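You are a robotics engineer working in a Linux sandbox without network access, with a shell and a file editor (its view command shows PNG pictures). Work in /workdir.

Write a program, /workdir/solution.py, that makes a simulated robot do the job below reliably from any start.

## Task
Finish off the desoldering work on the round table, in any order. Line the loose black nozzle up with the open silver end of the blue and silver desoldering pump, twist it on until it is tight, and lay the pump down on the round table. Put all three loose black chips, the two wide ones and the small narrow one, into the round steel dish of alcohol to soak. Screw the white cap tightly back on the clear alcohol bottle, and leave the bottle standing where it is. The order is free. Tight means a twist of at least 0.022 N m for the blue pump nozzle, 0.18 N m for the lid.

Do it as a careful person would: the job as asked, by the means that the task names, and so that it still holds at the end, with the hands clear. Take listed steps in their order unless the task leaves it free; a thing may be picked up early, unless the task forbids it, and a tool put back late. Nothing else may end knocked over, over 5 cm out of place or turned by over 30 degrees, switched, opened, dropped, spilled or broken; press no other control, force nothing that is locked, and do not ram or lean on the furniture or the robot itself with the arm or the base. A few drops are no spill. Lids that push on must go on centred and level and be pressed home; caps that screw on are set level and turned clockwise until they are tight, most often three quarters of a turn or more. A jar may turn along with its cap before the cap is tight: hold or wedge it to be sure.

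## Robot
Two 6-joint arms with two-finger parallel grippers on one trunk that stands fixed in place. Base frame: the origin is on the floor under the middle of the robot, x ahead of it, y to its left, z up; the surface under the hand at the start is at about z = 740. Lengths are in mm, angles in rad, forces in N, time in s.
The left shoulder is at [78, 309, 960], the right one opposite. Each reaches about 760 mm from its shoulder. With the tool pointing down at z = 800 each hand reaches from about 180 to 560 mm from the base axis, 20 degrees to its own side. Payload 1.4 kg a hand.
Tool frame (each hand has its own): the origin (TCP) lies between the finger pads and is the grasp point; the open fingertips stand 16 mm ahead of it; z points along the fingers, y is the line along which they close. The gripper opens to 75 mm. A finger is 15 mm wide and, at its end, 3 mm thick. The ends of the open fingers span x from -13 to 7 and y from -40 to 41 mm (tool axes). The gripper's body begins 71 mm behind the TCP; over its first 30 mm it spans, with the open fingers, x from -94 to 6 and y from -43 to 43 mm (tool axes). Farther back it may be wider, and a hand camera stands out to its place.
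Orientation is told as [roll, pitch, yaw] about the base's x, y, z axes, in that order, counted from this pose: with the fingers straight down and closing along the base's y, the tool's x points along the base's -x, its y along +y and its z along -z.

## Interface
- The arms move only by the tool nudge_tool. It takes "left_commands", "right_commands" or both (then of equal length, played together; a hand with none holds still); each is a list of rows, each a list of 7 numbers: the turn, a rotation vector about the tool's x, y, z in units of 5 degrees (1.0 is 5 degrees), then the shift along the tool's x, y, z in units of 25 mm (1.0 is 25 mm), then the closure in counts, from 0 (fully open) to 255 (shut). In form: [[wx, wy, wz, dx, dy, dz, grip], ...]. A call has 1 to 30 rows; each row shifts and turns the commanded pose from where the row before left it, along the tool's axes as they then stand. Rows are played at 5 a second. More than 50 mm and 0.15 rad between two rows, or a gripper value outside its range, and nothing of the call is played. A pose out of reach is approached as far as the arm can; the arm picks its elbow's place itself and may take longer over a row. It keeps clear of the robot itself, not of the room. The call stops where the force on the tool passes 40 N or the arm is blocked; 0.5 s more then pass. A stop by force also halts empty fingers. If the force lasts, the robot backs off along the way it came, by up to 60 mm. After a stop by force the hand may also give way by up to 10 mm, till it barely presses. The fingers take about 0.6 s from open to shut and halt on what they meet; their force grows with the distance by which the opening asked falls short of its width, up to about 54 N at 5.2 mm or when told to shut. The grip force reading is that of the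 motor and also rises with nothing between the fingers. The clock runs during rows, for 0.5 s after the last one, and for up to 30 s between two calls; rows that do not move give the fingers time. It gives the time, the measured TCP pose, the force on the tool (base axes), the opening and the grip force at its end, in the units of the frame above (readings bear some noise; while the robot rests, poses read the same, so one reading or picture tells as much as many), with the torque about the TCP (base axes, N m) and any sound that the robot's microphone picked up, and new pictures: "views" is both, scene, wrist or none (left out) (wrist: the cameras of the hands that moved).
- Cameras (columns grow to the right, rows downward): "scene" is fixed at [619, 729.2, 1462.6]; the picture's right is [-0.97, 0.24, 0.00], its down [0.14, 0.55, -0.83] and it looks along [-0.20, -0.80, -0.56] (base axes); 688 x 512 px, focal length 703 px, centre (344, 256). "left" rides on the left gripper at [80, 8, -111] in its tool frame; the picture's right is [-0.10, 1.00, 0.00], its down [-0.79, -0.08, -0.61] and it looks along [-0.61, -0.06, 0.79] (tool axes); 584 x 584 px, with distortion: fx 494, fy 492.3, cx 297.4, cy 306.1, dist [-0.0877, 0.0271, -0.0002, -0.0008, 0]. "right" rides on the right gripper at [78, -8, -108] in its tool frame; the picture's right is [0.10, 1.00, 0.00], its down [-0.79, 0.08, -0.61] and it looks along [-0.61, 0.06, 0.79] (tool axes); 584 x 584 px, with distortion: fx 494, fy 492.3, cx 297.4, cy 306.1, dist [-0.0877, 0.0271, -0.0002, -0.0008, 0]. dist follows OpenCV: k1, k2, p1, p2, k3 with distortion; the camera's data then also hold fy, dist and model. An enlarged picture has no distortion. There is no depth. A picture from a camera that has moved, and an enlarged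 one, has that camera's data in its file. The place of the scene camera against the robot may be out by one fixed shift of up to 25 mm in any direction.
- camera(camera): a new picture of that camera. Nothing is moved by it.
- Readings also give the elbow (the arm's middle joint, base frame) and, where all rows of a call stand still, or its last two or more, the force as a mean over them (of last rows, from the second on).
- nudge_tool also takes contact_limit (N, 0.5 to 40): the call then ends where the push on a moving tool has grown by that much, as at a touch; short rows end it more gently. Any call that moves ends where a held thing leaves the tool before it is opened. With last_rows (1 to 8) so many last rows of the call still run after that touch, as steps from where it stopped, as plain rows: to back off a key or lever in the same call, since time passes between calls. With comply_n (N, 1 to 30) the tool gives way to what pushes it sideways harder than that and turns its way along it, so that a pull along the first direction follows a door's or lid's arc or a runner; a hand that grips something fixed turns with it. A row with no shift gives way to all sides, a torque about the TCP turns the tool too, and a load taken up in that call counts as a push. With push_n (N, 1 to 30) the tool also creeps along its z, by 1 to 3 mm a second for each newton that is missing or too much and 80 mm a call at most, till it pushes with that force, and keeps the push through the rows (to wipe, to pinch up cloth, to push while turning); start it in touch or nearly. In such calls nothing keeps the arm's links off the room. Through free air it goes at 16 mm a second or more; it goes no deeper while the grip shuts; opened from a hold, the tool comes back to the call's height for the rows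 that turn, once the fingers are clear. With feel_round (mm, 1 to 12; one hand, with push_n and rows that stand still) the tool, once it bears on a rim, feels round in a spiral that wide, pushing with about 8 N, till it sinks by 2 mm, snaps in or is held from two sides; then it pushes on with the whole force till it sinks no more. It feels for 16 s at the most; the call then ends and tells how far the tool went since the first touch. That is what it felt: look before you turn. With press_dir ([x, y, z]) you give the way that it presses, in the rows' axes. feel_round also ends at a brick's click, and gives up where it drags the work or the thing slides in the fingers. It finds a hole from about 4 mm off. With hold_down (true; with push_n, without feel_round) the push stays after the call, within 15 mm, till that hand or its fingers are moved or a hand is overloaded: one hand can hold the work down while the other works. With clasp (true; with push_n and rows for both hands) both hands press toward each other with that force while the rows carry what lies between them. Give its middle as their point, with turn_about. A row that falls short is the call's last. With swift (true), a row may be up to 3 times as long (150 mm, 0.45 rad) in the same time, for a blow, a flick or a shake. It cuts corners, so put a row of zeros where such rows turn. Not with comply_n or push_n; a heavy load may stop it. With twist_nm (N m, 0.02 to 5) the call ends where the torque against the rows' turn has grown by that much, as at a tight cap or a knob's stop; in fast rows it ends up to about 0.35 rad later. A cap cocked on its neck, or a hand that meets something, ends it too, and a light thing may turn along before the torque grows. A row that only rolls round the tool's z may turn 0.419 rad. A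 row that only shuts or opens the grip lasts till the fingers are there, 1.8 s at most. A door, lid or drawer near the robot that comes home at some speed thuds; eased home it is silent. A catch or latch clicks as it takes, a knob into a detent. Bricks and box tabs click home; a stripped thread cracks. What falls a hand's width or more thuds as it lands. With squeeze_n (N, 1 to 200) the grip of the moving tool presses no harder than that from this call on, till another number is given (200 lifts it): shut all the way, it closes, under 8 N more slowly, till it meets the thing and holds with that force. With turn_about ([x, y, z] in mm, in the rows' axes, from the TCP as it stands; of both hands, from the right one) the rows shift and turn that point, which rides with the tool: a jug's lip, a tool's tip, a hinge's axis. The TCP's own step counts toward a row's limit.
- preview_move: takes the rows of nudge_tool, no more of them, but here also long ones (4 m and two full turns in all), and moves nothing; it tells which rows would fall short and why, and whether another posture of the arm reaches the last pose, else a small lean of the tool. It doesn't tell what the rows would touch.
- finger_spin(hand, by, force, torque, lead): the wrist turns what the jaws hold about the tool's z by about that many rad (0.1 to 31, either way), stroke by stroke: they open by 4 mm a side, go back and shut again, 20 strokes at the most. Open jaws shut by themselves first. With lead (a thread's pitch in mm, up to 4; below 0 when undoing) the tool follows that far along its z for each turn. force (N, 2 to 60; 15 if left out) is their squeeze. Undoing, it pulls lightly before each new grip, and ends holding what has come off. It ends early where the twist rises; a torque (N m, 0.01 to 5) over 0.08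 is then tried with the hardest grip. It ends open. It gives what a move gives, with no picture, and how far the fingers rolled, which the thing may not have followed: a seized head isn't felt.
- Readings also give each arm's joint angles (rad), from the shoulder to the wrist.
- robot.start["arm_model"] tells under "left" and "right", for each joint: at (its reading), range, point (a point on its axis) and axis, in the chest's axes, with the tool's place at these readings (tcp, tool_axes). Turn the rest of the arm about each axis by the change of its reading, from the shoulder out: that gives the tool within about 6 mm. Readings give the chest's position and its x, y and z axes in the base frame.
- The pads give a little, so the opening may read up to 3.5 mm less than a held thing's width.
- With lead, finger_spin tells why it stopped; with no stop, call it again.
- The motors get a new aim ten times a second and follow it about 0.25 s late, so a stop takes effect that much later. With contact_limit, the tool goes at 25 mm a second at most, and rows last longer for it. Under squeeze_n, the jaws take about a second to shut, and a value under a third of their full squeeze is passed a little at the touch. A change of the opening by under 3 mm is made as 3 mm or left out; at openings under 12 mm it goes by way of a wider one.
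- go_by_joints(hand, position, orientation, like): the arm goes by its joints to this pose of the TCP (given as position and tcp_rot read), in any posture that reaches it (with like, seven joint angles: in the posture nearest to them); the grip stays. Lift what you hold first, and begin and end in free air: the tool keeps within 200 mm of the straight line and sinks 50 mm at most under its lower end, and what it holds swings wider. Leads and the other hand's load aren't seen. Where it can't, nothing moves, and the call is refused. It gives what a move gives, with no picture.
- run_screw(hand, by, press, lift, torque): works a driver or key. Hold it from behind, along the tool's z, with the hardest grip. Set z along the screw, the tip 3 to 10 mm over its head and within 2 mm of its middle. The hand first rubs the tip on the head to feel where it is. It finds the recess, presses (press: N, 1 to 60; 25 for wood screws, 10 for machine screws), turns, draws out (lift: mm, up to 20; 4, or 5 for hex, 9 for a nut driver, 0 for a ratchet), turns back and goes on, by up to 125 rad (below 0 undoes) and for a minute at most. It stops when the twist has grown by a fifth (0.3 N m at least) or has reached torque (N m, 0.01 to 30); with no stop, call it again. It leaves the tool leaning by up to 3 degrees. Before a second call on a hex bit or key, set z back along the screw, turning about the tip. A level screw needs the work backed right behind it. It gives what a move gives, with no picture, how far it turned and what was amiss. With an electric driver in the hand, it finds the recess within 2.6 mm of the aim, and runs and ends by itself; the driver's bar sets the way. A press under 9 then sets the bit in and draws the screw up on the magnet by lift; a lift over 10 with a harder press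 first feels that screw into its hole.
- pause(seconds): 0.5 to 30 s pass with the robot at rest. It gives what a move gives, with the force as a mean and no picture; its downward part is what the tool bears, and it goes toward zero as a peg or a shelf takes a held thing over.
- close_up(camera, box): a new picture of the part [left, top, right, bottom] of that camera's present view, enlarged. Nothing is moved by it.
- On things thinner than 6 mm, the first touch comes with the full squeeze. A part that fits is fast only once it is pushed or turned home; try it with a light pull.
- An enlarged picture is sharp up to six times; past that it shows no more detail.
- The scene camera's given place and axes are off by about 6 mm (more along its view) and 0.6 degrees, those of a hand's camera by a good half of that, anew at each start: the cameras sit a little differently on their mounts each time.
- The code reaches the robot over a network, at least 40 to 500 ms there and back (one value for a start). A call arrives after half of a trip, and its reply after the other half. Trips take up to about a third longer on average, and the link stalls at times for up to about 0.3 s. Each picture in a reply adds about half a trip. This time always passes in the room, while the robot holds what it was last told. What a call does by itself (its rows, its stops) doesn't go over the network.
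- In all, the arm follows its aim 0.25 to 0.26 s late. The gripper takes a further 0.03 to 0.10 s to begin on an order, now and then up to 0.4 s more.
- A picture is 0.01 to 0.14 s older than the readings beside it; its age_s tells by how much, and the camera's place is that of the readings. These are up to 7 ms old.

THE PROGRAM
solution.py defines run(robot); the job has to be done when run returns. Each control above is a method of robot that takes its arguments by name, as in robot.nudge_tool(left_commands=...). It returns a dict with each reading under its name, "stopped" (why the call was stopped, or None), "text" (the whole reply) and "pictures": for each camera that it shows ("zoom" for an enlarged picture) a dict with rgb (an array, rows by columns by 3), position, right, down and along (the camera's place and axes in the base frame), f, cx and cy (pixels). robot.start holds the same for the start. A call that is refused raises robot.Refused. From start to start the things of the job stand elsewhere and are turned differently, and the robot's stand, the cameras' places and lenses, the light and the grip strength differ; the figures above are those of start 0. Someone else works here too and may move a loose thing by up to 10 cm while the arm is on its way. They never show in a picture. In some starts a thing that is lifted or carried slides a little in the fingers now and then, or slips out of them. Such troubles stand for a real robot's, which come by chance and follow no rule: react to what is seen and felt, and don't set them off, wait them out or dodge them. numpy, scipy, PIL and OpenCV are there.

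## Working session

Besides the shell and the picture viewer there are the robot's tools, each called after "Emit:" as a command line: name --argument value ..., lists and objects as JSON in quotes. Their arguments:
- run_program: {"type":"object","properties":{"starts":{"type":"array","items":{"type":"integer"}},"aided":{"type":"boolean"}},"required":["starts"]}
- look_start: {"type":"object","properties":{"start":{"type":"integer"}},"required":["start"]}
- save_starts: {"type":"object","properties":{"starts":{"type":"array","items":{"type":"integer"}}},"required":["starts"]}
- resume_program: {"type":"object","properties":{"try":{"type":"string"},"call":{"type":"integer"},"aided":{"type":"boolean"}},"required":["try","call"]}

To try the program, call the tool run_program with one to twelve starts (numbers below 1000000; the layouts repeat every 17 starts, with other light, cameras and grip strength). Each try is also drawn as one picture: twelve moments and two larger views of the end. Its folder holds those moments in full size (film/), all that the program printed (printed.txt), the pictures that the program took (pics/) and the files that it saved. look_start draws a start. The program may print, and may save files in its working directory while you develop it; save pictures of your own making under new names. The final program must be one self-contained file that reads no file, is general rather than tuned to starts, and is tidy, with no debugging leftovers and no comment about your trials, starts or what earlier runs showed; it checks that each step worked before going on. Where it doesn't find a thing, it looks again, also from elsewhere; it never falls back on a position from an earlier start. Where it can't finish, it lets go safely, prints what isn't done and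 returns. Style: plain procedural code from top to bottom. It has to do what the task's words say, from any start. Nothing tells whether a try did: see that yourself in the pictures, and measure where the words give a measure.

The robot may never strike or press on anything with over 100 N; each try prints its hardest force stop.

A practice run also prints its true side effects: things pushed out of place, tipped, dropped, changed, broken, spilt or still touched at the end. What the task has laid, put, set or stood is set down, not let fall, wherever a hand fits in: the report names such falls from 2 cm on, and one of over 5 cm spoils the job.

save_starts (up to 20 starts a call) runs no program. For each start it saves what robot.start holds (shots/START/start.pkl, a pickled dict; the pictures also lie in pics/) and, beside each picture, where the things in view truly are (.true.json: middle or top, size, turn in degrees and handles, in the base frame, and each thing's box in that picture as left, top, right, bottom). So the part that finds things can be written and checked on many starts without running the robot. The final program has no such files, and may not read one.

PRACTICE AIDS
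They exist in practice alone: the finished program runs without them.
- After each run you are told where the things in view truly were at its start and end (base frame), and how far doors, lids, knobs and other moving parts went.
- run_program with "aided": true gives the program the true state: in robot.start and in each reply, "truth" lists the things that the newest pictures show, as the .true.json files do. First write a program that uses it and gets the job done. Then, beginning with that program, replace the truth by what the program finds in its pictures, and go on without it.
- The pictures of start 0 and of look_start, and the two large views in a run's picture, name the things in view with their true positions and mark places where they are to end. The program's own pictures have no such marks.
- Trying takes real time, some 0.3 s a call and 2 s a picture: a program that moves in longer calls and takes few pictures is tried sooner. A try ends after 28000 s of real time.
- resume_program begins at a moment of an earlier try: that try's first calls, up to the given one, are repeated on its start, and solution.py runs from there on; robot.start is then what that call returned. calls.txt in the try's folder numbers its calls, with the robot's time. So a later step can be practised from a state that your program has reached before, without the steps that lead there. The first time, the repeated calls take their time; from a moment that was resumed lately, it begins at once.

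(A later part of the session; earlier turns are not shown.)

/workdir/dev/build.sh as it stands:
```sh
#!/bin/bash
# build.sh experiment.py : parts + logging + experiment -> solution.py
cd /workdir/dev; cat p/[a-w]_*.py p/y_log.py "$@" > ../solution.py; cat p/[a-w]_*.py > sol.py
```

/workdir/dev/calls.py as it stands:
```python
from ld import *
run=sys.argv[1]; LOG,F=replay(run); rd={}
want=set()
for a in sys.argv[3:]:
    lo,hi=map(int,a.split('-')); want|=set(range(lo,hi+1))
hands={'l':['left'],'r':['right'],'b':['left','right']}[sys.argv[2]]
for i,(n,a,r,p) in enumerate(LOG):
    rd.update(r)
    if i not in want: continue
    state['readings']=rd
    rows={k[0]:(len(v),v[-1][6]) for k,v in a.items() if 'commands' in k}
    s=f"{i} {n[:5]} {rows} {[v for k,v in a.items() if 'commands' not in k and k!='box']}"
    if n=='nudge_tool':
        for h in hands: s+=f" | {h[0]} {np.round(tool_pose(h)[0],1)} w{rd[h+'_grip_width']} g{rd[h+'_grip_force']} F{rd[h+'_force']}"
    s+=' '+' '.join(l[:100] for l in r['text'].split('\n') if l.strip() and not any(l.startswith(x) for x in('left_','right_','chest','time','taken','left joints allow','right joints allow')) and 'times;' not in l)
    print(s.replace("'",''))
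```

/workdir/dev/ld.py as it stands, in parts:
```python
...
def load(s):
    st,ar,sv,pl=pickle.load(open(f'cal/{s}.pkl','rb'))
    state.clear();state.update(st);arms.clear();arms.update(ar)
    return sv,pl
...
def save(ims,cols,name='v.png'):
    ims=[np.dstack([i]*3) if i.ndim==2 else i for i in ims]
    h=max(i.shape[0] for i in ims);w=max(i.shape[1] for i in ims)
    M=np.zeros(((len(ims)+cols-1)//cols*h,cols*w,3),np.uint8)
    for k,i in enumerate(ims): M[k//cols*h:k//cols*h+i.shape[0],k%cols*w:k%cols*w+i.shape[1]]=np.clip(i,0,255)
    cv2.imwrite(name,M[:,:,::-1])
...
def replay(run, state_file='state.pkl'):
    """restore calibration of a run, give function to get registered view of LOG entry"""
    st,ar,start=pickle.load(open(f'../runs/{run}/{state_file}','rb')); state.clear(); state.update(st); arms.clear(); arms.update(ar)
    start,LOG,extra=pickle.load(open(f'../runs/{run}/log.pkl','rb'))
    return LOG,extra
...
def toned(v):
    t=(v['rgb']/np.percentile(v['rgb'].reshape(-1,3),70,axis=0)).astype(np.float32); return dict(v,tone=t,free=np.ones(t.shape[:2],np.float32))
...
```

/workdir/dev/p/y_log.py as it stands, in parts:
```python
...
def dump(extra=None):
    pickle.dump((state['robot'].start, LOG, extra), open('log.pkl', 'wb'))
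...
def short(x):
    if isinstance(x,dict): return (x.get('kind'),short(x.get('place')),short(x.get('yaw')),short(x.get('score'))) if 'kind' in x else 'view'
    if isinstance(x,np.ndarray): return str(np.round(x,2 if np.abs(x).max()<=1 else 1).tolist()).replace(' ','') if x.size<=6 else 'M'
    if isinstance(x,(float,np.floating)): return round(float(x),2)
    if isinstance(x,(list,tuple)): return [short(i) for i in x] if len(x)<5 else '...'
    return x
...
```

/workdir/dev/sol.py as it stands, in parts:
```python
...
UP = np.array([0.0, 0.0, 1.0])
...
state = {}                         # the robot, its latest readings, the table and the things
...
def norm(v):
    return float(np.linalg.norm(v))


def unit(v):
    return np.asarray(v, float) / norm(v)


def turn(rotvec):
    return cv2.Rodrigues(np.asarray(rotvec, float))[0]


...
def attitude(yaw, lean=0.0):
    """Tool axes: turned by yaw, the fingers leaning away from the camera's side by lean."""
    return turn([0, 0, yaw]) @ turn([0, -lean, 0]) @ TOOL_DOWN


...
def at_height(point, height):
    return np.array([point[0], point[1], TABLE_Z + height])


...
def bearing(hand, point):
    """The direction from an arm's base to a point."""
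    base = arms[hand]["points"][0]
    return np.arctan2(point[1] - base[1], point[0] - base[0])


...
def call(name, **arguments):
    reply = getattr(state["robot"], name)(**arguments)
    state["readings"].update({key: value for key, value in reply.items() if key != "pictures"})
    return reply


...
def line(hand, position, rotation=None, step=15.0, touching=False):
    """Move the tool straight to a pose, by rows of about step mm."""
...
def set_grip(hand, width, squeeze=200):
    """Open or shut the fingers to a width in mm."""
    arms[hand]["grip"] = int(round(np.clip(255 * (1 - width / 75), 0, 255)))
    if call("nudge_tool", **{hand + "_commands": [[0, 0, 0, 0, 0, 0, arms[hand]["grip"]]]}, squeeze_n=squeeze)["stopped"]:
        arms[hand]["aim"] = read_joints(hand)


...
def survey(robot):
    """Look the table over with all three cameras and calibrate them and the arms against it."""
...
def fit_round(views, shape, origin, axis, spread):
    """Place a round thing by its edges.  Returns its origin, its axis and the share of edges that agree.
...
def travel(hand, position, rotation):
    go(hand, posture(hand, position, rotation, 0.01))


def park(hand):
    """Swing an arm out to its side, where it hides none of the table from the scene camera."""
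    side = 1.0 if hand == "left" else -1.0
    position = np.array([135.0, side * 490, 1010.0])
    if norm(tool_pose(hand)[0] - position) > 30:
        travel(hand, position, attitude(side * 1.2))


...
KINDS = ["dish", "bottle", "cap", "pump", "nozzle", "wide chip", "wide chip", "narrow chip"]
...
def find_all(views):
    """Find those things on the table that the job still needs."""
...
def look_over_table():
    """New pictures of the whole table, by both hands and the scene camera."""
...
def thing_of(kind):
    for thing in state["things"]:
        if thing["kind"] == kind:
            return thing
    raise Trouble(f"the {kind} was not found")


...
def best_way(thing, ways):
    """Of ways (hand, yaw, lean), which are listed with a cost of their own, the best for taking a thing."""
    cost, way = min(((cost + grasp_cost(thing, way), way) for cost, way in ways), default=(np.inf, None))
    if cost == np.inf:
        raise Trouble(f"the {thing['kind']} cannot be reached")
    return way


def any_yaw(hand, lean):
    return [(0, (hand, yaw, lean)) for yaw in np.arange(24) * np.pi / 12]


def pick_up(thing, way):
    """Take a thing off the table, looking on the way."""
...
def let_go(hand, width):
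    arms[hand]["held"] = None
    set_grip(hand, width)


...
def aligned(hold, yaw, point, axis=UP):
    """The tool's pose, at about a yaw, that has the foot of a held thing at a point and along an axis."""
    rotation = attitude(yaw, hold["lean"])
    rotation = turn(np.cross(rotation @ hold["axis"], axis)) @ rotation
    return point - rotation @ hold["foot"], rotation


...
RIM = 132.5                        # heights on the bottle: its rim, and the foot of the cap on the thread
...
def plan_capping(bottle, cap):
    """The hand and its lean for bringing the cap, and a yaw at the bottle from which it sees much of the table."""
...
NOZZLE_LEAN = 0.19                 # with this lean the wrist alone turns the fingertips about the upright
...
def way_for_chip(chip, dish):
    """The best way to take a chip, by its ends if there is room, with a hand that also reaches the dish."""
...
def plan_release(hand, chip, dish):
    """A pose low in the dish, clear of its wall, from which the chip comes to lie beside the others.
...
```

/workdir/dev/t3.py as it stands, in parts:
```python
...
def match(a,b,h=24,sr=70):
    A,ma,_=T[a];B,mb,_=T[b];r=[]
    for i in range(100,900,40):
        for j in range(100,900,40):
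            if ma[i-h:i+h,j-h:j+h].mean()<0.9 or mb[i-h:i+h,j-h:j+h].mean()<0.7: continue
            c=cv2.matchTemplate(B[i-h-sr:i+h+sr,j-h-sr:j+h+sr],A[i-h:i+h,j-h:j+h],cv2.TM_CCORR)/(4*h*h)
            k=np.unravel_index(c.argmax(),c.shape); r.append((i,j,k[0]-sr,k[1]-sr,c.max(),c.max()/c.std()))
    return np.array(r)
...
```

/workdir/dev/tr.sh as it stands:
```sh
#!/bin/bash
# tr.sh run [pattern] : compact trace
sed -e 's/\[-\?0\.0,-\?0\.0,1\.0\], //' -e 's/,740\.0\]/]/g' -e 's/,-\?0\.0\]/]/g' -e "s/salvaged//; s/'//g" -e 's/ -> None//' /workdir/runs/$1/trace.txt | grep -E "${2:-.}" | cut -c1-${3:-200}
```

```bash
cd /workdir/dev; for s in 118 108 122 127 110; do echo == $s; ./tr.sh 028_start$s 'RAISED|seat_cap|twist -> True|SOUND|unregistered' 230 | cut -c1-230; ./tr.sh 028_start$s 'check_left' 330 | tail -1; done
```

```text
== 118
[180 223.5] seat_cap [-0.5,-0.1,121.1]
[226 295.6] twist -> True [0.55, 0.33] F=[-2.5, -2.1, -0.3] Mz=-0.1 off=[-3.0,0.0,-5.3] yaw=1.13 [(l bottle, [486.0, 133.0, 807.0], 60.0, 1), (lid, [485.0, 133.0, 869.0], 31.0, 1)]
[233 302.8] twist -> True [0.55, 0.33] F=[-3.9, -2.0, 0.1] Mz=-0.17 off=[-1.6,2.0,1.9] yaw=1.85 [(l bottle, [486.0, 133.0, 808.0], 60.0, 2), (lid, [484.0, 134.0, 870.0], 32.0, 2)]
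[317 459.4] twist -> True [-0.67, 0.05] F=[1.0, -0.1, 0.9] Mz=-0.02 off=[3.0,-6.2,0.7] yaw=-0.65 [(ing pump, [441.0, -151.0, 872.0], 55.0, 0), (p nozzle, [440.0, -151.0, 962.0], 20.0, 0)]
[325 470.0] twist -> True [-0.67, 0.05] F=[-2.8, -0.4, -1.7] Mz=-0.05 off=[0.6,-1.1,-0.4] yaw=1.42 [(ing pump, [440.0, -151.0, 871.0], 55.0, 0), (p nozzle, [440.0, -152.0, 961.0], 24.0, 0)]
[430 635.5] check_left_in_dish [(ver chip, [505.0, -75.0, 746.0], -126.0, 0), (ash dish, [513.0, -82.0, 763.0], 52.0, 0), (ver chip, [521.0, -101.0, 749.0], 26.0, 9), (gic chip, [520.0, -56.0, 747.0], -179.0, 0)]
== 108
[114 166.5] seat_cap [1.5,0.3,121.6]
[163 240.4] twist -> True [0.61, 0.33] F=[-2.3, -2.2, 0.4] Mz=0.08 off=[-3.5,0.5,0.2] yaw=1.42 [(l bottle, [416.0, 192.0, 807.0], 32.0, 2), (lid, [414.0, 192.0, 869.0], 37.0, 2)]
[173 249.0] twist -> True [0.61, 0.33] F=[2.3, 2.5, -0.6] Mz=-0.17 off=[-0.1,-0.5,2.0] yaw=1.98 [(l bottle, [416.0, 191.0, 808.0], 33.0, 2), (lid, [414.0, 192.0, 870.0], 38.0, 2)]
[265 420.6] twist -> True [-0.91, 0.05] F=[-0.5, 0.3, -0.2] Mz=-0.03 off=[0.66,0.57,0.09] yaw=1.52 [(ing pump, [377.0, -99.0, 869.0], 72.0, 2), (p nozzle, [376.0, -101.0, 959.0], 27.0, 2)]
[273 428.6] twist -> True [-0.91, 0.05] F=[-2.0, -0.4, -0.5] Mz=-0.04 off=[-0.6,0.6,2.1] yaw=1.96 [(ing pump, [376.0, -99.0, 869.0], 72.0, 2), (p nozzle, [376.0, -102.0, 958.0], 30.0, 2)]
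[369 594.5] check_left_in_dish [(ver chip, [456.0, -2.0, 746.0], -133.0, 0), (ash dish, [467.0, -13.0, 763.0], 3.0, 0), (ver chip, [475.0, -25.0, 749.0], 23.0, 8), (gic chip, [495.0, -3.0, 748.0], -67.0, 90)]
== 122
[102 195.3] seat_cap [0.7,-0.5,121.3]
[164 305.7] twist -> True [0.65, 0.33] F=[-5.8, -4.4, -0.2] Mz=-0.2 off=[-1.2,-3.1,-0.7] yaw=1.76 [(l bottle, [449.0, 201.0, 807.0], -109.0, 1), (lid, [448.0, 202.0, 869.0], 24.0, 1)]
[256 512.3] twist -> True [-0.94, 0.05] F=[-1.3, -0.4, -0.1] Mz=-0.01 off=[0.67,0.82,0.45] yaw=1.49 [(ing pump, [408.0, -98.0, 868.0], 56.0, 1), (p nozzle, [408.0, -100.0, 958.0], 28.0, 2)]
[267 527.1] twist -> True [-0.94, 0.05] F=[5.4, 2.2, 1.8] Mz=-0.03 off=[-0.5,0.5,0.14] yaw=1.90 [(ing pump, [408.0, -98.0, 868.0], 56.0, 2), (p nozzle, [407.0, -101.0, 957.0], 29.0, 2)]
[372 745.6] check_left_in_dish [(ver chip, [459.0, -6.0, 746.0], -34.0, 0), (ash dish, [465.0, 6.0, 763.0], 49.0, 0), (ver chip, [461.0, 22.0, 749.0], -164.0, 9), (gic chip, [487.0, -9.0, 747.0], -127.0, 0)]
== 127
[178 240.4] seat_cap [0.7,-0.5,123.6]
[234 327.2] twist -> True [0.48, 0.33] F=[-1.8, -0.1, -0.1] Mz=-0.02 off=[-3.6,1.6,1.9] yaw=1.01 [(l bottle, [507.0, 112.0, 807.0], 121.0, 2), (lid, [505.0, 112.0, 869.0], 26.0, 2)]
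[244 337.5] twist -> True [0.48, 0.33] F=[4.7, 2.6, 0.6] Mz=-0.16 off=[-2.1,2.4,6.5] yaw=1.80 [(l bottle, [507.0, 113.0, 808.0], 121.0, 2), (lid, [504.0, 113.0, 870.0], 28.0, 2)]
[339 516.8] twist -> True [-0.71, 0.05] F=[-0.3, 0.5, -0.1] Mz=-0.02 off=[1.6,-2.6,-0.2] yaw=-0.63 [(ing pump, [431.0, -167.0, 870.0], 56.0, 1), (p nozzle, [430.0, -167.0, 960.0], 7.0, 1)]
[350 530.8] twist -> True [-0.71, 0.05] F=[5.0, 1.1, 1.7] Mz=-0.01 off=[0.7,-0.1,-1.0] yaw=1.34 [(ing pump, [431.0, -167.0, 870.0], 56.0, 1), (p nozzle, [429.0, -167.0, 959.0], 11.0, 1)]
[448 699.3] check_left_in_dish [(ver chip, [599.0, -137.0, 746.0], -104.0, 2), (ash dish, [587.0, -134.0, 763.0], -45.0, 0), (ver chip, [593.0, -121.0, 751.0], 154.0, 2), (gic chip, [576.0, -138.0, 749.0], -58.0, 15)]
== 110
[111 169.6] seat_cap [-1.8,0.4,121.1]
[164 254.0] twist -> True [0.48, 0.33] F=[-1.6, -1.7, -0.1] Mz=-0.04 off=[-2.2,1.1,6.8] yaw=1.08 [(l bottle, [510.0, 118.0, 807.0], 124.0, 1), (lid, [509.0, 118.0, 869.0], 32.0, 1)]
[171 261.4] twist -> True [0.48, 0.33] F=[10.0, 6.1, -1.9] Mz=-0.16 off=[-2.3,3.2,2.1] yaw=1.79 [(l bottle, [510.0, 118.0, 807.0], 126.0, 1), (lid, [509.0, 119.0, 869.0], 34.0, 1)]
[270 442.2] twist -> True [-0.71, 0.05] F=[-3.4, -0.8, -0.3] Mz=-0.05 off=[0.88,0.08,0.28] yaw=1.36 [(ing pump, [434.0, -166.0, 870.0], 56.0, 2), (p nozzle, [431.0, -166.0, 960.0], 23.0, 2)]
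[372 606.9] check_left_in_dish [(ver chip, [601.0, -137.0, 746.0], -119.0, 2), (ash dish, [587.0, -134.0, 763.0], -45.0, 0), (ver chip, [596.0, -121.0, 751.0], 139.0, 2), (gic chip, [574.0, -134.0, 747.0], -87.0, 0)]
```

```bash
cd /workdir/dev; ./tr.sh 028_start113 '' 260 | awk -F'[[ ]' '$2>=179 && $2<=200' | cut -c1-250;  python3 calls.py 028_start113 r 179-192; ls /workdir/runs/028_start113/pics | sed -n 1,200p | tr '\n' ' '
```

```text
[179 302.4] stroke_range right [420.0,-120.0,946.0] 0.19 -> [1.53, -0.6] 
179 nudge {r: (12, 255)} [] | r [ 585.1 -218.6 1006.5] w19.4 g13.0 F[-4.4, -0.4, -2.3] 
180 nudge {r: (11, 255)} [] | r [ 417.  -119.5 1016.8] w19.4 g13.0 F[5.5, 2.6, 2.8] 
181 nudge {r: (2, 255)} [] | r [ 417.3 -120.2  995.7] w19.4 g12.7 F[0.7, 0.0, 1.7] 
182 camer {} [right] 
183 close {} [right] 
184 nudge {r: (2, 255)} [] | r [ 415.4 -122.1 1016.4] w19.4 g13.5 F[2.3, 1.8, -1.6] 
185 nudge {r: (14, 255)} [] | r [ 419.5 -121.5 1016.6] w19.4 g13.0 F[-6.6, -4.8, -4.2] 
186 nudge {r: (2, 255)} [] | r [ 421.2 -121.6  993.6] w19.4 g13.7 F[0.5, -0.1, 0.2] 
187 camer {} [right] 
188 close {} [right] 
189 nudge {r: (2, 255)} [] | r [ 420.8 -122.1 1019.9] w19.4 g13.0 F[-3.2, -1.8, -4.1] 
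190 nudge {r: (14, 255)} [] | r [ 417.7 -122.5 1013.4] w19.4 g13.6 F[10.0, 4.0, 3.8] 
191 nudge {r: (2, 255)} [] | r [ 420.  -122.3  995.9] w14.7 g0.1 F[3.0, 2.2, 2.1] 
192 nudge {r: (1, 154)} [200] | r [ 419.9 -122.1  995.6] w30.1 g0.0 F[0.8, 0.1, 1.3] 
000_left.json 000_left.png 000_right.json 000_right.png 000_scene.json 000_scene.png 004_scene.json 004_scene.png 005_zoom.json 005_zoom.png 006_zoom.json 006_zoom.png 008_left.json 008_left.png 011_left.json 011_left.png 013_left.json 013_left.png 016_left.json 016_left.png 018_left.json 018_left.png 022_right.json 022_right.png 025_right.json 025_right.png 027_right.json 027_right.png 030_right.json 030_right.png 032_right.json 032_right.png 040_left.json 040_left.png 041_zoom.json 041_zoom.png 045_left.json 045_left.png 046_zoom.json 046_zoom.png 059_left.json 059_left.png 060_zoom.json 060_zoom.png 061_zoom.json 061_zoom.png 063_left.json 063_left.png 064_zoom.json 064_zoom.png 065_zoom.json 065_zoom.png 090_left.json 090_left.png 091_zoom.json 091_zoom.png 092_zoom.json 092_zoom.png 106_left.json 106_left.png 107_zoom.json 107_zoom.png 111_left.json 111_left.png 118_right.json 118_right.png 119_zoom.json 119_zoom.png 121_right.json 121_right.png 122_zoom.json 122_zoom.png 124_right.json 124_right.png 129_right.json 129_right.png 130_zoom.json 130_zoom.png 133_right.json 133_right.png 138_right.json 138_right.png 139_zoom.json 139_zoom.png 141_right.json 141_right.png 146_right.json 146_right.png 147_zoom.json 147_zoom.png 149_right.json 149_right.png 154_right.json 154_right.png 155_zoom.json 155_zoom.png 160_right.json 160_right.png 176_right.json 176_right.png 177_zoom.json 177_zoom.png 181_right.json 181_right.png 182_zoom.json 182_zoom.png 195_left.json 195_left.png 198_left.json 198_left.png 212_right.json 212_right.png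 213_zoom.json 213_zoom.png 218_right.json 218_right.png 219_zoom.json 219_zoom.png 233_left.json 233_left.png 244_left.json 244_left.png 246_left.json 246_left.png 248_left.json 248_left.png 250_left.json 250_left.png 252_left.json 252_left.png 256_right.json 256_right.png 258_right.json 258_right.png 260_right.json 260_right.png 262_right.json 262_right.png 264_right.json 264_right.png 267_zoom.json 267_zoom.png 268_zoom.json 268_zoom.png 273_left.json 273_left.png 277_left.json 277_left.png 297_right.json 297_right.png 298_zoom.json 298_zoom.png 302_right.json 302_right.png 303_zoom.json 303_zoom.png 308_right.json 308_right.png 309_zoom.json 309_zoom.png 312_right.json 312_right.png 313_zoom.json 313_zoom.png 317_right.json 317_right.png 321_right.json 321_right.png 322_zoom.json 322_zoom.png 325_right.json 325_right.png 328_right.json 328_right.png 329_zoom.json 329_zoom.png 332_right.json 332_right.png 336_right.json 336_right.png 337_zoom.json 337_zoom.png 340_right.json 340_right.png 352_left.json 352_left.png 364_right.json 364_right.png 370_right.json 370_right.png 377_right.json 377_right.png 385_right.json 385_right.png 390_right.json 390_right.png 395_right.json 395_right.png 404_right.json 404_right.png 
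```

```bash
cd /workdir/dev; for s in 118 127; do echo == $s; ./tr.sh 028_start$s '' 200 | awk -F'[[ ]' '$2>=40 && $2<=181' | grep -v stroke_range | cut -c1-170; done
```

```text
== 118
[41 97.1] pick_up (cap, [356.2,41.7], 0.0, 0.84) [left, 5.5, 0.19] w=26.6 foot=[2.0,0.0,18.5]
[46 104.7] fit_round -> [[479.3,141.9], 0.8] (whole, 24.85, 70.1) d=[-0.37,0.51]
[47 104.7] fit_round -> [[0.6,-0.1,19.4], [-0.2,-0.0,-0.98], 0.96] (far, 13.6, 15.5) d=[-1.3,-0.2,1.0]
[50 107.5] fit_round -> [[479.2,142.0], 0.72] (whole, 24.85, 70.1) d=[-0.1,0.09]
[51 107.5] fit_round -> [[0.6,-0.2,19.6], [-0.2,0.0,-0.98], 0.96] (far, 13.6, 15.5) d=[-0.09,-0.09,0.13]
[53 110.8] touch left cap from [-0.4,0.3,8.7] miss [-0.1,-0.5,4.2] foot [479.1,141.5,870.7] F [4.6, -2.2, 4.6]
[60 117.4] touch left cap from [0.0,-0.4,9.6] miss [-1.0,0.9,3.8] foot [478.1,143.0,870.3] F [2.0, -0.5, 4.7]
[68 124.9] touch left cap from [-0.3,-1.1,8.7] miss [0.7,0.4,3.9] foot [479.9,142.4,870.4] F [3.3, -0.4, 3.9]
[72 126.9] fit_round -> [[479.3,142.1], 0.76] (whole, 24.85, 70.1) d=[0.1,0.02]
[73 126.9] fit_round -> [[0.5,-0.2,19.7], [-0.19,0.01,-0.98], 0.94] (far, 13.6, 15.5) d=[-0.05,-0.02,0.08]
[77 131.8] touch left cap from [-0.1,-0.5,9.3] miss [0.1,0.9,4.2] foot [479.4,142.9,870.7] F [6.3, -2.5, 6.2]
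[85 139.3] touch left cap from [0.2,0.8,8.8] miss [0.1,-0.9,4.3] foot [479.1,141.0,870.8] F [6.0, -2.3, 5.4]
[93 146.6] touch left cap from [1.2,-0.2,7.8] miss [0.4,-1.0,3.8] foot [479.9,140.8,870.3] F [6.8, -3.1, 6.6]
[97 148.7] fit_round -> [[479.2,142.1], 0.72] (whole, 24.85, 70.1) d=[-0.03,0.02]
[98 148.7] fit_round -> [[0.5,-0.2,19.7], [-0.19,0.01,-0.98], 0.96] (far, 13.6, 15.5) d=[-0.01,0.02,0.03]
[102 153.7] touch left cap from [0.1,-0.0,9.3] miss [1.4,-0.1,3.2] foot [480.7,142.2,869.7] F [-4.4, 1.9, 1.0]
[109 160.7] touch left cap from [0.4,-0.5,9.2] miss [0.6,0.4,3.7] foot [479.7,142.2,870.2] F [1.5, -0.4, 4.0]
[117 168.3] touch left cap from [0.7,-1.8,9.6] miss [2.0,0.3,3.7] foot [481.9,142.5,870.2] F [-0.7, -0.1, 0.4]
[121 170.2] fit_round -> [[479.3,142.1], 0.75] (whole, 24.85, 70.1) d=[0.04,-0.03]
[122 170.2] fit_round -> [[0.5,-0.2,19.7], [-0.19,0.0,-0.98], 0.98] (far, 13.6, 15.5) d=[0.0,0.0]
[126 175.3] touch left cap from [0.7,0.4,8.9] miss [1.7,-1.4,3.3] foot [480.6,140.8,869.8] F [2.1, -1.5, 3.6]
[131 180.4] touch left cap from [-0.3,0.2,9.4] miss [-0.1,-0.1,3.5] foot [479.5,141.4,870.0] F [5.2, -2.9, 4.8]
[139 187.9] touch left cap from [-0.2,-0.8,8.8] miss [0.7,1.1,3.3] foot [480.2,143.7,869.8] F [2.4, -2.0, 4.8]
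[143 189.8] fit_round -> [[479.2,142.1], 0.73] (whole, 24.85, 70.1) d=[-0.06,-0.0]
[144 189.8] fit_round -> [[0.4,-0.3,19.7], [-0.19,0.01,-0.98], 0.98] (far, 13.6, 15.5) d=[-0.05,-0.03,0.06]
[151 197.5] touch left cap from [-1.8,-0.1,9.1] miss [-0.3,0.9,3.8] foot [478.1,142.5,870.3] F [3.2, -0.6, 5.1]
[159 205.1] touch left cap from [-0.7,-0.7,9.0] miss [0.4,1.0,3.8] foot [480.5,142.8,870.3] F [3.5, -2.0, 5.7]
[167 212.5] touch left cap from [0.1,-0.7,9.6] miss [1.7,-1.3,4.1] foot [480.5,141.4,870.6] F [3.5, -0.8, 4.5]
[171 214.5] fit_round -> [[479.3,142.1], 0.7] (whole, 24.85, 70.1) d=[0.1,0.01]
[172 214.5] fit_round -> [[0.4,-0.3,19.8], [-0.19,0.01,-0.98], 0.96] (far, 13.6, 15.5) d=[-0.02,-0.0,0.03]
[179 222.1] touch left cap from [0.3,-0.1,9.4] miss [-0.08,-0.17,0.8] foot [479.1,141.0,867.3] F [0.9, 0.7, 2.1]
[180 223.5] touch left cap from [-0.1,-0.2,7.3] miss [-0.4,0.7,1.1] foot [478.8,141.9,861.1] F [-2.6, 1.6, 1.5]
[180 223.5] seat_cap [-0.5,-0.1,121.1]
== 127
[41 99.8] pick_up (cap, [366.3,39.7], 0.0, 0.86) [left, 5.5, 0.19] w=26.6 foot=[2.0,-0.0,18.5]
[45 107.3] fit_round -> [[516.2,123.5], 0.72] (whole, 24.85, 70.1) d=[-0.27,0.37]
[46 107.3] fit_round -> [[0.1,0.0,19.6], [-0.19,-0.0,-0.98], 0.98] (far, 13.6, 15.5) d=[-1.9,0.1,1.1]
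[49 110.5] fit_round -> [[516.2,123.5], 0.68] (whole, 24.85, 70.1) d=[-0.01,0.04]
[50 110.5] fit_round -> [[-0.0,0.0,19.8], [-0.19,-0.0,-0.98], 0.96] (far, 13.6, 15.5) d=[-0.16,0.0,0.19]
[54 116.2] touch left cap from [-0.3,-0.2,8.9] miss [-0.5,0.7,4.3] foot [515.8,124.2,870.9] F [-0.5, 0.9, 1.1]
[59 122.0] touch left cap from [0.2,0.3,8.8] miss [-0.2,-0.3,5.2] foot [516.1,123.1,871.7] F [12.6, -4.8, 2.2]
[62 125.9] touch left cap from [-0.4,-0.3,9.5] miss [-0.4,1.0,4.2] foot [515.8,124.6,870.7] F [7.3, -2.1, 5.1]
[66 128.0] fit_round -> [[516.2,123.5], 0.69] (whole, 24.85, 70.1) d=[0.0,-0.03]
[67 128.0] fit_round -> [[-0.1,0.0,19.9], [-0.19,-0.0,-0.98], 1.0] (far, 13.6, 15.5) d=[-0.11,-0.01,0.13]
[73 135.6] touch left cap from [-0.1,-0.2,8.3] miss [0.4,0.3,4.6] foot [516.7,123.7,871.1] F [7.1, -3.5, 3.8]
[81 144.0] touch left cap from [0.1,-1.0,9.8] miss [-0.2,0.1,4.6] foot [515.8,123.6,871.1] F [6.1, -3.6, 3.0]
[88 151.3] touch left cap from [0.1,0.8,9.1] miss [0.2,-1.2,4.8] foot [516.8,122.1,871.3] F [9.5, -3.3, 4.1]
[92 153.6] fit_round -> [[516.1,123.6], 0.69] (whole, 24.85, 70.1) d=[-0.07,0.1]
[93 153.6] fit_round -> [[-0.2,0.0,20.0], [-0.18,-0.0,-0.98], 1.0] (far, 13.6, 15.5) d=[-0.05,-0.0,0.07]
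[100 161.9] touch left cap from [-0.7,0.5,8.9] miss [0.2,-0.5,4.0] foot [516.5,123.2,870.5] F [7.7, -3.0, 4.9]
[105 167.5] touch left cap from [-0.5,-0.2,8.9] miss [0.6,-0.5,4.0] foot [516.6,122.8,870.6] F [-0.1, 0.9, 1.9]
[108 171.6] touch left cap from [-0.0,-0.5,9.1] miss [0.7,-0.7,3.1] foot [517.5,123.0,869.7] F [8.3, -2.9, 1.7]
[112 173.8] fit_round -> [[516.2,123.5], 0.63] (whole, 24.85, 70.1) d=[0.1,-0.05]
[113 173.8] fit_round -> [[-0.2,0.0,20.0], [-0.18,-0.0,-0.98], 1.0] (far, 13.6, 15.5) d=[-0.03,0.0,0.03]
[120 182.3] touch left cap from [-0.6,-0.7,9.1] miss [2.6,-0.0,7.3] foot [518.5,123.7,873.8] F [3.6, -2.6, 0.9]
[128 190.5] touch left cap from [-0.7,-0.3,7.3] miss [0.5,-0.5,4.0] foot [517.0,122.5,870.5] F [6.5, -3.6, 1.1]
[137 199.9] touch left cap from [1.0,-0.8,9.6] miss [0.0,-0.2,3.8] foot [516.4,123.9,870.3] F [6.4, -3.1, 1.9]
[141 202.0] fit_round -> [[516.2,123.5], 0.69] (whole, 24.85, 70.1) d=[-0.02,-0.04]
[142 202.0] fit_round -> [[-0.2,0.0,20.0], [-0.18,0.0,-0.98], 1.0] (far, 13.6, 15.5) d=[-0.01,-0.03,0.02]
[149 210.4] touch left cap from [0.7,0.6,7.3] miss [-1.0,-1.0,4.9] foot [514.5,122.0,871.4] F [2.3, -0.7, 2.4]
[154 216.2] touch left cap from [0.5,0.2,9.5] miss [-0.1,-1.8,5.6] foot [517.1,121.5,872.1] F [-12.2, 5.5, -3.1]
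[164 227.1] touch left cap from [1.8,0.6,13.2] miss [-1.8,-0.3,4.9] foot [514.0,123.9,871.4] F [-11.5, 4.9, -2.6]
[168 229.6] fit_round -> [[516.2,123.5], 0.64] (whole, 24.85, 70.1) d=[0.05,0.03]
[169 229.6] fit_round -> [[-0.2,0.0,20.0], [-0.18,0.0,-0.98], 1.0] (far, 13.6, 15.5) d=[-0.02,0.01,0.01]
[177 238.9] touch left cap from [-0.5,0.6,7.3] miss [-0.54,-0.76,0.06] foot [515.6,121.9,866.6] F [5.6, -2.2, 1.1]
[178 240.4] touch left cap from [-0.5,-0.8,6.6] miss [0.7,0.4,3.5] foot [516.9,123.0,863.5] F [4.3, -1.5, 1.5]
[178 240.4] seat_cap [0.7,-0.5,123.6]
```

```bash
cd /workdir/dev; ls ../runs | tr '\n' ' '; cat ld.py; cat ed.py
```

```text
002_start2 003_start2 004_start10 004_start2 004_start4 005_start2 006_start0 006_start1 006_start10 006_start11 006_start13 006_start15 006_start3 006_start5 006_start7 006_start8 007_start0 008_start14 009_start14 010_start14 011_start14 012_start14 012_start5 013_start14 013_start5 014_start14 015_start14 016_start14 017_start14 018_start17 018_start18 018_start22 018_start25 019_start17 019_start22 020_start17 020_start22 021_start17 021_start25 021_start30 022_start18 022_start25 022_start30 022_start31 023_start18 024_start19 024_start20 024_start21 024_start25 024_start27 024_start30 025_start28 025_start33 025_start34 025_start35 025_start38 025_start41 028_start108 028_start110 028_start113 028_start118 028_start122 028_start127 from sol import *
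import sol,pickle,json,sys,time,os,glob
np.set_printoptions(precision=2,suppress=True,linewidth=200)
def load(s):
    st,ar,sv,pl=pickle.load(open(f'cal/{s}.pkl','rb'))
    state.clear();state.update(st);arms.clear();arms.update(ar)
    return sv,pl
def truth(s):
    return {t['name']:t for t in json.load(open(f'../shots/{s%17}/pics/000_scene.true.json'))['things']}
STARTS=sorted(int(f[4:-4]) for f in glob.glob('cal/*.pkl'))
def save(ims,cols,name='v.png'):
    ims=[np.dstack([i]*3) if i.ndim==2 else i for i in ims]
    h=max(i.shape[0] for i in ims);w=max(i.shape[1] for i in ims)
    M=np.zeros(((len(ims)+cols-1)//cols*h,cols*w,3),np.uint8)
    for k,i in enumerate(ims): M[k//cols*h:k//cols*h+i.shape[0],k%cols*w:k%cols*w+i.shape[1]]=np.clip(i,0,255)
    cv2.imwrite(name,M[:,:,::-1])
def loadp(s):
    sv,pl=load(s)
    a,b=[prepare(v) for v in sv[1:]],[prepare(dict(v,width=75)) for v in pl]
    state['table']=find_rings(a+b,[(0,283)],state['table'],45,2.0)[0]
    return a,b
def replay(run, state_file='state.pkl'):
    """restore calibration of a run, give function to get registered view of LOG entry"""
    st,ar,start=pickle.load(open(f'../runs/{run}/{state_file}','rb')); state.clear(); state.update(st); arms.clear(); arms.update(ar)
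    start,LOG,extra=pickle.load(open(f'../runs/{run}/log.pkl','rb'))
    return LOG,extra
def logview(LOG,i,hand):
    name,a,r,pics=LOG[i]
    rd={}
    for e in LOG[:i+1]: rd.update(e[2])
    state['readings']=rd
    v=make_view(list(pics.values())[0])
    if hand=='scene': return dict(v,C=state['scene']['C'],R=state['scene']['R'])
    arms[hand]['fix']=(np.zeros(3),np.zeros(3))
    return dict(v,**camera_pose(hand,*tool_pose(hand)),hand=hand,q=read_joints(hand),width=opening(hand))
def pictures(LOG):
    return [(i,e[0],e[1].get('camera')) for i,e in enumerate(LOG) if e[3]]
def draw(v,origin,axis,shape,scale=1,reach=None,gain=1):
    im=cv2.resize(np.clip(v['rgb']*float(gain),0,255).astype(np.uint8),None,fx=scale,fy=scale,interpolation=cv2.INTER_CUBIC)
    P,D=outline(v,origin,axis,shape)
    for p in project(v,P): cv2.circle(im,tuple(int(c) for c in np.round(((p+.5)*scale-.5)*16)),16,(255,0,0),-1,cv2.LINE_AA,4)
    if reach:
        for p in find_edges(v,P,D,reach)[0]: cv2.circle(im,tuple(int(c) for c in np.round(((p+.5)*scale-.5)*16)),12,(0,255,0),-1,cv2.LINE_AA,4)
    return im
def toned(v):
    t=(v['rgb']/np.percentile(v['rgb'].reshape(-1,3),70,axis=0)).astype(np.float32); return dict(v,tone=t,free=np.ones(t.shape[:2],np.float32))
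SETS=sorted(os.path.basename(f)[:-4] for f in glob.glob('set/*.pkl'))
def loadset(name):
    s,st,ar,views=pickle.load(open(f'set/{name}.pkl','rb')); state.clear(); state.update(st); arms.clear(); arms.update(ar)
    return s,[prepare(v) for v in views]
def sub(f,a,b,n=1):
    f='/workdir/dev/p/'+f
    s=open(f).read(); assert s.count(a)>=1,(f,a)
    assert n!=1 or s.count(a)==1,(f,a,s.count(a))
    open(f,'w').write(s.replace(a,b))
def func(f,name,text):
    """replace a top-level function"""
    import re
    f='/workdir/dev/p/'+f
    s=open(f).read(); a=s.index('def '+name+'('); m=re.search(r'\n\n\n(?=\S)|\n\n\n\Z|\n*\Z',s[a:]); b=a+m.start()
    open(f,'w').write(s[:a]+text.strip('\n')+s[b:])
```

```bash
cd /workdir/dev; cat > t60.py <<'E'
from ld import *
import re
runs=[r for r in sorted(os.listdir('../runs')) if r[:3]>='024']
out={}
for run in runs:
    LOG,FITS=replay(run)
    tr=open(f'../runs/{run}/trace.txt').read().split('\n')
    T=[]
    for l in tr:
        m=re.match(r'\[(\d+) .*touch (\w+) cap from (\S+) miss (\S+) foot (\S+) F',l)
        if m: T.append((int(m[1]),eval(m[3]),eval(m[4]),eval(m[5])))
    end=[int(l[1:].split()[0]) for l in tr if 'seat_cap' in l]
    if not T or not end: continue
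    T=[t for t in T if t[0]<=end[0]]
    F=[f for f in FITS if f[2][0][:2]==('whole',24.85) and f[0]<=end[0]]
    rows=[]
    for n,views,shape,origin,axis,spread,r in F[-2:]:
        v=toned(views[0])
        o,a,ag=fit_round([v],shape,r[0],UP,np.array([2.5,2.5,3.0,0.003]))
        rows.append((r[0],r[2],o,ag,v['C']))
    r0,ag0,o,ag,C=rows[-1]
    print(run,'n',len(T)-1,'neck',r0[:2],'free-fixed',o-r0,'ag %.2f %.2f'%(ag0,ag),'view',unit((r0-C)[:2]),'ok at',np.array(T[-2][3][:2])-r0[:2],'end',np.array(T[-1][3])-r0,'rim',np.mean([t[3][2] for t in T[:-2]]).round(1) if len(T)>2 else '')
    out[run]=(T,F,rows)
pickle.dump(out,open('seat.pkl','wb'))
E
python3 t60.py
```

```text
024_start19 n 4 neck [388.54 204.85] free-fixed [ 0.37 -0.82 -1.39] ag 0.68 0.73 view [ 0.36 -0.93] ok at [ 0.16 -1.95] end [  1.26  -0.05 120.6 ] rim 870.9
024_start20 n 9 neck [444.16 200.74] free-fixed [ 0.17 -0.25 -0.39] ag 0.72 0.73 view [ 0.43 -0.9 ] ok at [ 1.34 -1.74] end [  1.04   0.66 121.1 ] rim 871.1
024_start21 n 4 neck [392.7  96.2] free-fixed [ 0.31 -0.42 -0.76] ag 0.68 0.76 view [ 0.61 -0.79] ok at [1.2 0.7] end [  1.1  -1.6 121.4] rim 871.1
024_start25 n 1 neck [514.45 122.45] free-fixed [-0.02  0.04  0.08] ag 0.65 0.67 view [ 0.46 -0.89] ok at [-0.75  0.25] end [ -0.85  -0.35 121.7 ] rim 
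024_start27 n 5 neck [457.17 201.43] free-fixed [ 0.04 -0.05 -0.12] ag 0.73 0.76 view [ 0.57 -0.82] ok at [-0.07 -0.23] end [ -0.37  -0.23 121.5 ] rim 870.8
024_start30 n 1 neck [490.74 274.14] free-fixed [0.01 0.21 0.27] ag 0.78 0.79 view [ 0.15 -0.99] ok at [-0.24 -0.74] end [  0.16  -0.04 122.2 ] rim 
025_start28 n 4 neck [380.96 112.5 ] free-fixed [ 0.46 -0.37 -0.93] ag 0.65 0.77 view [ 0.8 -0.6] ok at [ 0.94 -1.5 ] end [  1.24  -0.6  121.3 ] rim 870.8
025_start33 n 5 neck [479.43 141.12] free-fixed [ 0.18 -0.47 -0.72] ag 0.69 0.71 view [ 0.43 -0.9 ] ok at [-0.53 -1.22] end [ -0.63   0.58 121.5 ] rim 870.5
025_start34 n 8 neck [435.85 115.55] free-fixed [ 0.06 -0.18 -0.26] ag 0.68 0.68 view [ 0.51 -0.86] ok at [-0.45 -0.95] end [  0.45  -0.55 122.2 ] rim 871.6
025_start35 n 1 neck [428.6 149.1] free-fixed [ 0.23 -0.3  -0.57] ag 0.67 0.69 view [ 0.59 -0.81] ok at [ 0.8 -0.2] end [  1.3  -0.9 122.6] rim 
025_start38 n 6 neck [392.68  98.11] free-fixed [-0.16  0.34  0.49] ag 0.73 0.75 view [ 0.59 -0.81] ok at [ 0.52 -1.21] end [  1.12  -0.21 121.5 ] rim 871.2
025_start41 n 17 neck [489.26 136.17] free-fixed [ 0.21 -0.45 -0.75] ag 0.71 0.77 view [ 0.4  -0.91] ok at [ 0.94 -0.07] end [  1.94   0.43 121.6 ] rim 870.2
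028_start108 n 9 neck [417.41 194.27] free-fixed [ 0.15 -0.21 -0.45] ag 0.78 0.78 view [ 0.56 -0.83] ok at [ 0.99 -0.87] end [  1.49   0.33 121.6 ] rim 871.0
028_start110 n 9 neck [516.77 122.12] free-fixed [ 0.14 -0.42 -0.61] ag 0.61 0.67 view [ 0.45 -0.9 ] ok at [-0.07  1.28] end [ -1.77   0.38 121.1 ] rim 871.4
028_start113 n 4 neck [384.74 108.48] free-fixed [ 0.42 -0.24 -0.78] ag 0.64 0.73 view [ 0.83 -0.56] ok at [ 1.76 -1.18] end [  1.26  -1.48 121.  ] rim 870.9
028_start118 n 16 neck [479.31 142.06] free-fixed [ 0.09 -0.21 -0.34] ag 0.70 0.72 view [ 0.45 -0.89] ok at [-0.21 -1.06] end [ -0.51  -0.16 121.1 ] rim 870.3
028_start122 n 8 neck [443.51 201.76] free-fixed [ 0.26 -0.56 -1.02] ag 0.67 0.72 view [ 0.4  -0.92] ok at [ 0.19 -1.06] end [  0.69  -0.46 121.3 ] rim 870.5
028_start127 n 16 neck [516.23 123.54] free-fixed [ 0.18 -0.68 -0.85] ag 0.64 0.67 view [ 0.42 -0.91] ok at [-0.63 -1.64] end [  0.67  -0.54 123.5 ] rim 871.1
```

```bash
cd /workdir/dev; cat > t61.py <<'E'
from ld import *
out=pickle.load(open('seat.pkl','rb'))
ims=[]
for mode in (0,1,2):
  im=np.full((500,500,3),255,np.uint8)
  for k in range(-3,4):
    cv2.line(im,(250+k*70,0),(250+k*70,500),(200,200,200) if k else (0,0,0),1); cv2.line(im,(0,250+k*70),(500,250+k*70),(200,200,200) if k else (0,0,0),1)
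  for run,(T,F,rows) in out.items():
    r0,ag0,o,ag,C=rows[-1]
    d=unit((r0-C)[:2]); a=np.array([-d[1],d[0]])
    for i,t in enumerate(T[:-1]):
        ok=i==len(T)-2
        e=np.array(t[3][:2])-(o if mode else r0)[:2]
        if mode==2: e=e-np.array(t[2][:2])+np.array(t[1][:2])   # position before descent
        cv2.circle(im,(int(250+70*e@a),int(250-70*e@d)),5 if ok else 3,(0,160,0) if ok else (255,0,0),-1)
  ims.append(im)
save(ims,3)
E
python3 t61.py
```

```text
(no output)
```

View /workdir/dev/v.png

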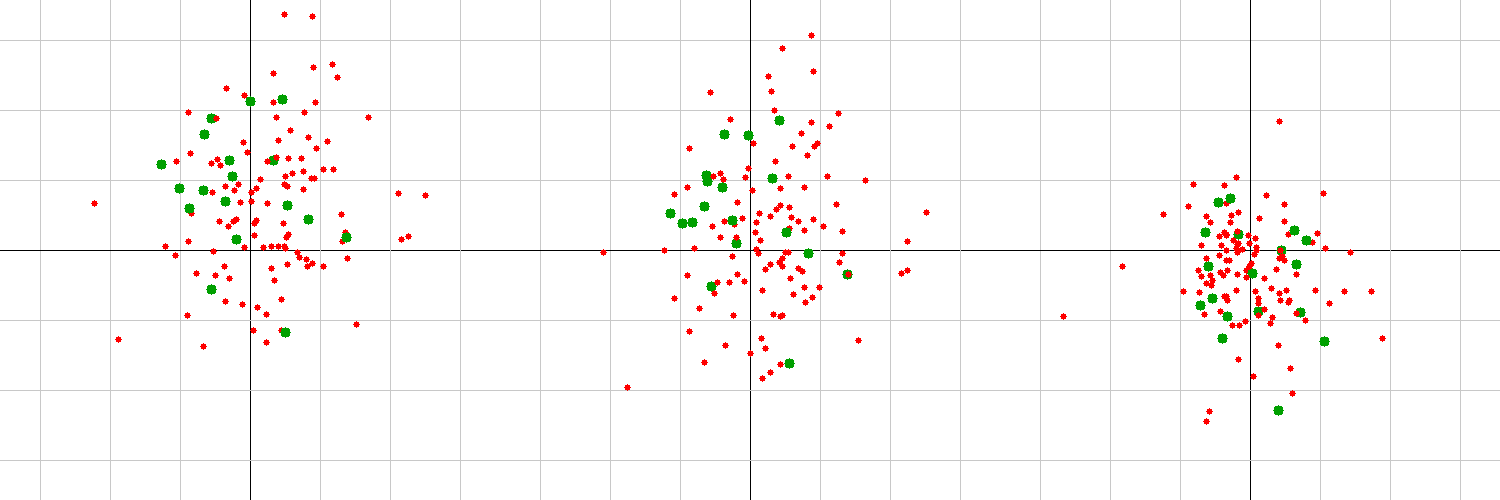

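```bash
cd /workdir/dev; cat > t62.py <<'E'
from ld import *
runs=[r for r in sorted(os.listdir('../runs')) if r[:3]>='024']
for run in runs:
    LOG,FITS=replay(run)
    s=''
    for n,views,shape,origin,axis,spread,r in FITS:
        if np.abs(origin).max()<60:
            d=r[0]-origin; t=np.degrees(norm(np.cross(r[1],axis)))
            if norm(d)>0.6 or t>1.5: s+=f" {n}:{'cap' if shape[0][1]>13 else 'noz'}{np.round(d,1).tolist()}{t:.0f}deg".replace(', ',',')
    print(run[4:],s)
E
python3 t62.py; grep -h -B3 -A1 "slipped\|leaves\|left the" ../runs/024_start19/trace.txt | cut -c1-200 | head -20
```

```text
start19  47:cap[-1.2,-0.0,1.3]1deg
start20  45:cap[-0.2,-0.1,0.6]0deg
start21  48:cap[0.3,-0.1,0.8]0deg 473:noz[-0.9,0.2,-0.2]0deg
start25  45:cap[-1.1,-0.1,0.8]1deg
start27  46:cap[-0.8,-0.2,0.3]0deg
start30  44:cap[-0.9,-0.0,0.7]1deg
start28  84:cap[-0.9,-0.0,0.5]0deg 229:noz[-0.9,0.3,0.2]0deg
start33  46:cap[0.2,-0.1,0.8]1deg 206:noz[-0.9,0.3,0.4]0deg
start34  48:cap[-0.5,-0.1,0.8]1deg
start35  46:cap[-0.7,-0.2,1.4]1deg
start38  46:cap[-0.7,-0.0,0.6]0deg 210:noz[1.0,0.3,-0.5]1deg
start41  45:cap[-1.2,-0.1,1.1]1deg 303:noz[1.3,0.1,2.1]1deg
start108  47:cap[-1.2,-0.0,1.0]0deg
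start110  49:cap[-0.6,0.1,1.0]1deg 235:noz[-1.1,0.2,2.1]0deg
start113  49:cap[-1.1,-0.1,0.9]0deg
start118  47:cap[-1.3,-0.2,1.0]1deg
start122  46:cap[-1.5,-0.1,1.1]1deg
start127  46:cap[-1.9,0.1,1.1]0deg 310:noz[-0.5,0.0,-0.6]4deg
[337 527.9] start_thread -> None 
[338 531.9] twist -> False [-1.08, 0.05] F=[-5.6, -2.0, -3.4] Mz=0.06 off=[0.3,-1.1,-1.0] yaw=-1.08 [('ing pump', [402.0, -175.0, 880.0], 17.0, 2), ('p nozzle', [399.0, -172.0, 971.0], -153.0, 2)]
[342 538.6] fit_round -> [[396.9,-161.6,956.9], [-0.02,0.03,1.0], 0.93] ('near', 9.84, 0) d=[0.2,-0.48,-0.13]
[348 546.0] STOP stopped in row 1 (right hand): the held thing left the tool; the commanded pose is now the
[361 578.7] touch left pump from [0.5,2.1,10.8] miss [0.7,0.7,5.5] foot [340.8,33.0,742.8] F [-4.1, 5.4, 6.1]
--
[563 1014.8] refine_flat -> (pump, [338.0,35.6,740.0], 0.52, 0.42) d=[-3.3,-3.2,0.0] dyaw=0.04
[573 1024.3] touch left None from [-0.8,0.2,2.6] miss [0.3,-0.9,2.3] foot None F [-1.1, 2.6, 1.9]
[575 1027.1] pick_up (pump, [341.2,38.8,740.0], 0.48, 0.68) [left, 3.14, 0.0] -> None w=18.5 foot=[27.4,0.0,20.6]
[576 1031.7] STOP stopped in row 5 (left hand): the held thing left the tool; the commanded pose is now the 
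[604 1085.5] find -> (dish, [475.5,-86.3,740.0], 0.0, 0.69) 
```

```bash
cd /workdir/dev
cat > x20.py <<'E'


def _run(robot):
    state.update(sought=list(KINDS), soaking=[], unsure=False)
    find_all(survey(robot))
    rng=np.random.default_rng(int(abs(robot.start['left_position'][0])*10))
    def show(tag,*names):
        call('pause',seconds=2); call('camera',camera='scene'); call('camera',camera=hand); print(tag,tr(*names))
    bottle,cap,dish=thing_of('bottle'),thing_of('cap'),thing_of('dish')
    # chips on the rim of the dish
    for chip in [thing_of('wide chip'),thing_of('narrow chip')]:
        way=way_for_chip(chip,dish); hand=way[0]; pick_up(chip,way)
        position,rotation,_=plan_release(hand,chip,dish)
        travel(hand,at_height(dish['place']+50*unit(chip['place']-dish['place']),100),rotation)
        let_go(hand,50); show(chip['kind'],'chip'); park(hand); set_grip(hand,75)
    nozzle=thing_of('nozzle'); hand='right'
    pick_up(nozzle,best_way(nozzle,any_yaw(hand,NOZZLE_LEAN)))
    p=at_height((400,-130),230)
    travel(hand,p,attitude(bearing(hand,p),rng.choice([0.19,1.0])))
    let_go(hand,50); show('nozzle','nozzle'); park(hand); set_grip(hand,75)
    hand,lean,yaw=plan_capping(bottle,cap)
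    pick_up(cap,best_way(cap,any_yaw(hand,lean)))
    travel(hand,*aligned(cap,yaw,at_height(bottle['place'],RIM+25)+15*unit(state['table']-bottle['place'])@turn(UP*rng.uniform(-1.5,1.5))))
    let_go(hand,60); show('cap','lid'); park(hand); set_grip(hand,75)
    views=look_over_table(); find_all(views)
    pickle.dump(({k:v for k,v in state.items() if k!='robot'},arms,[{k:v for k,v in w.items() if k not in('tone','free')} for w in views]),open('views.pkl','wb'))
    print([short(t) for t in state['things']])
E
./build.sh x20.py
```

```text
(no output)
```

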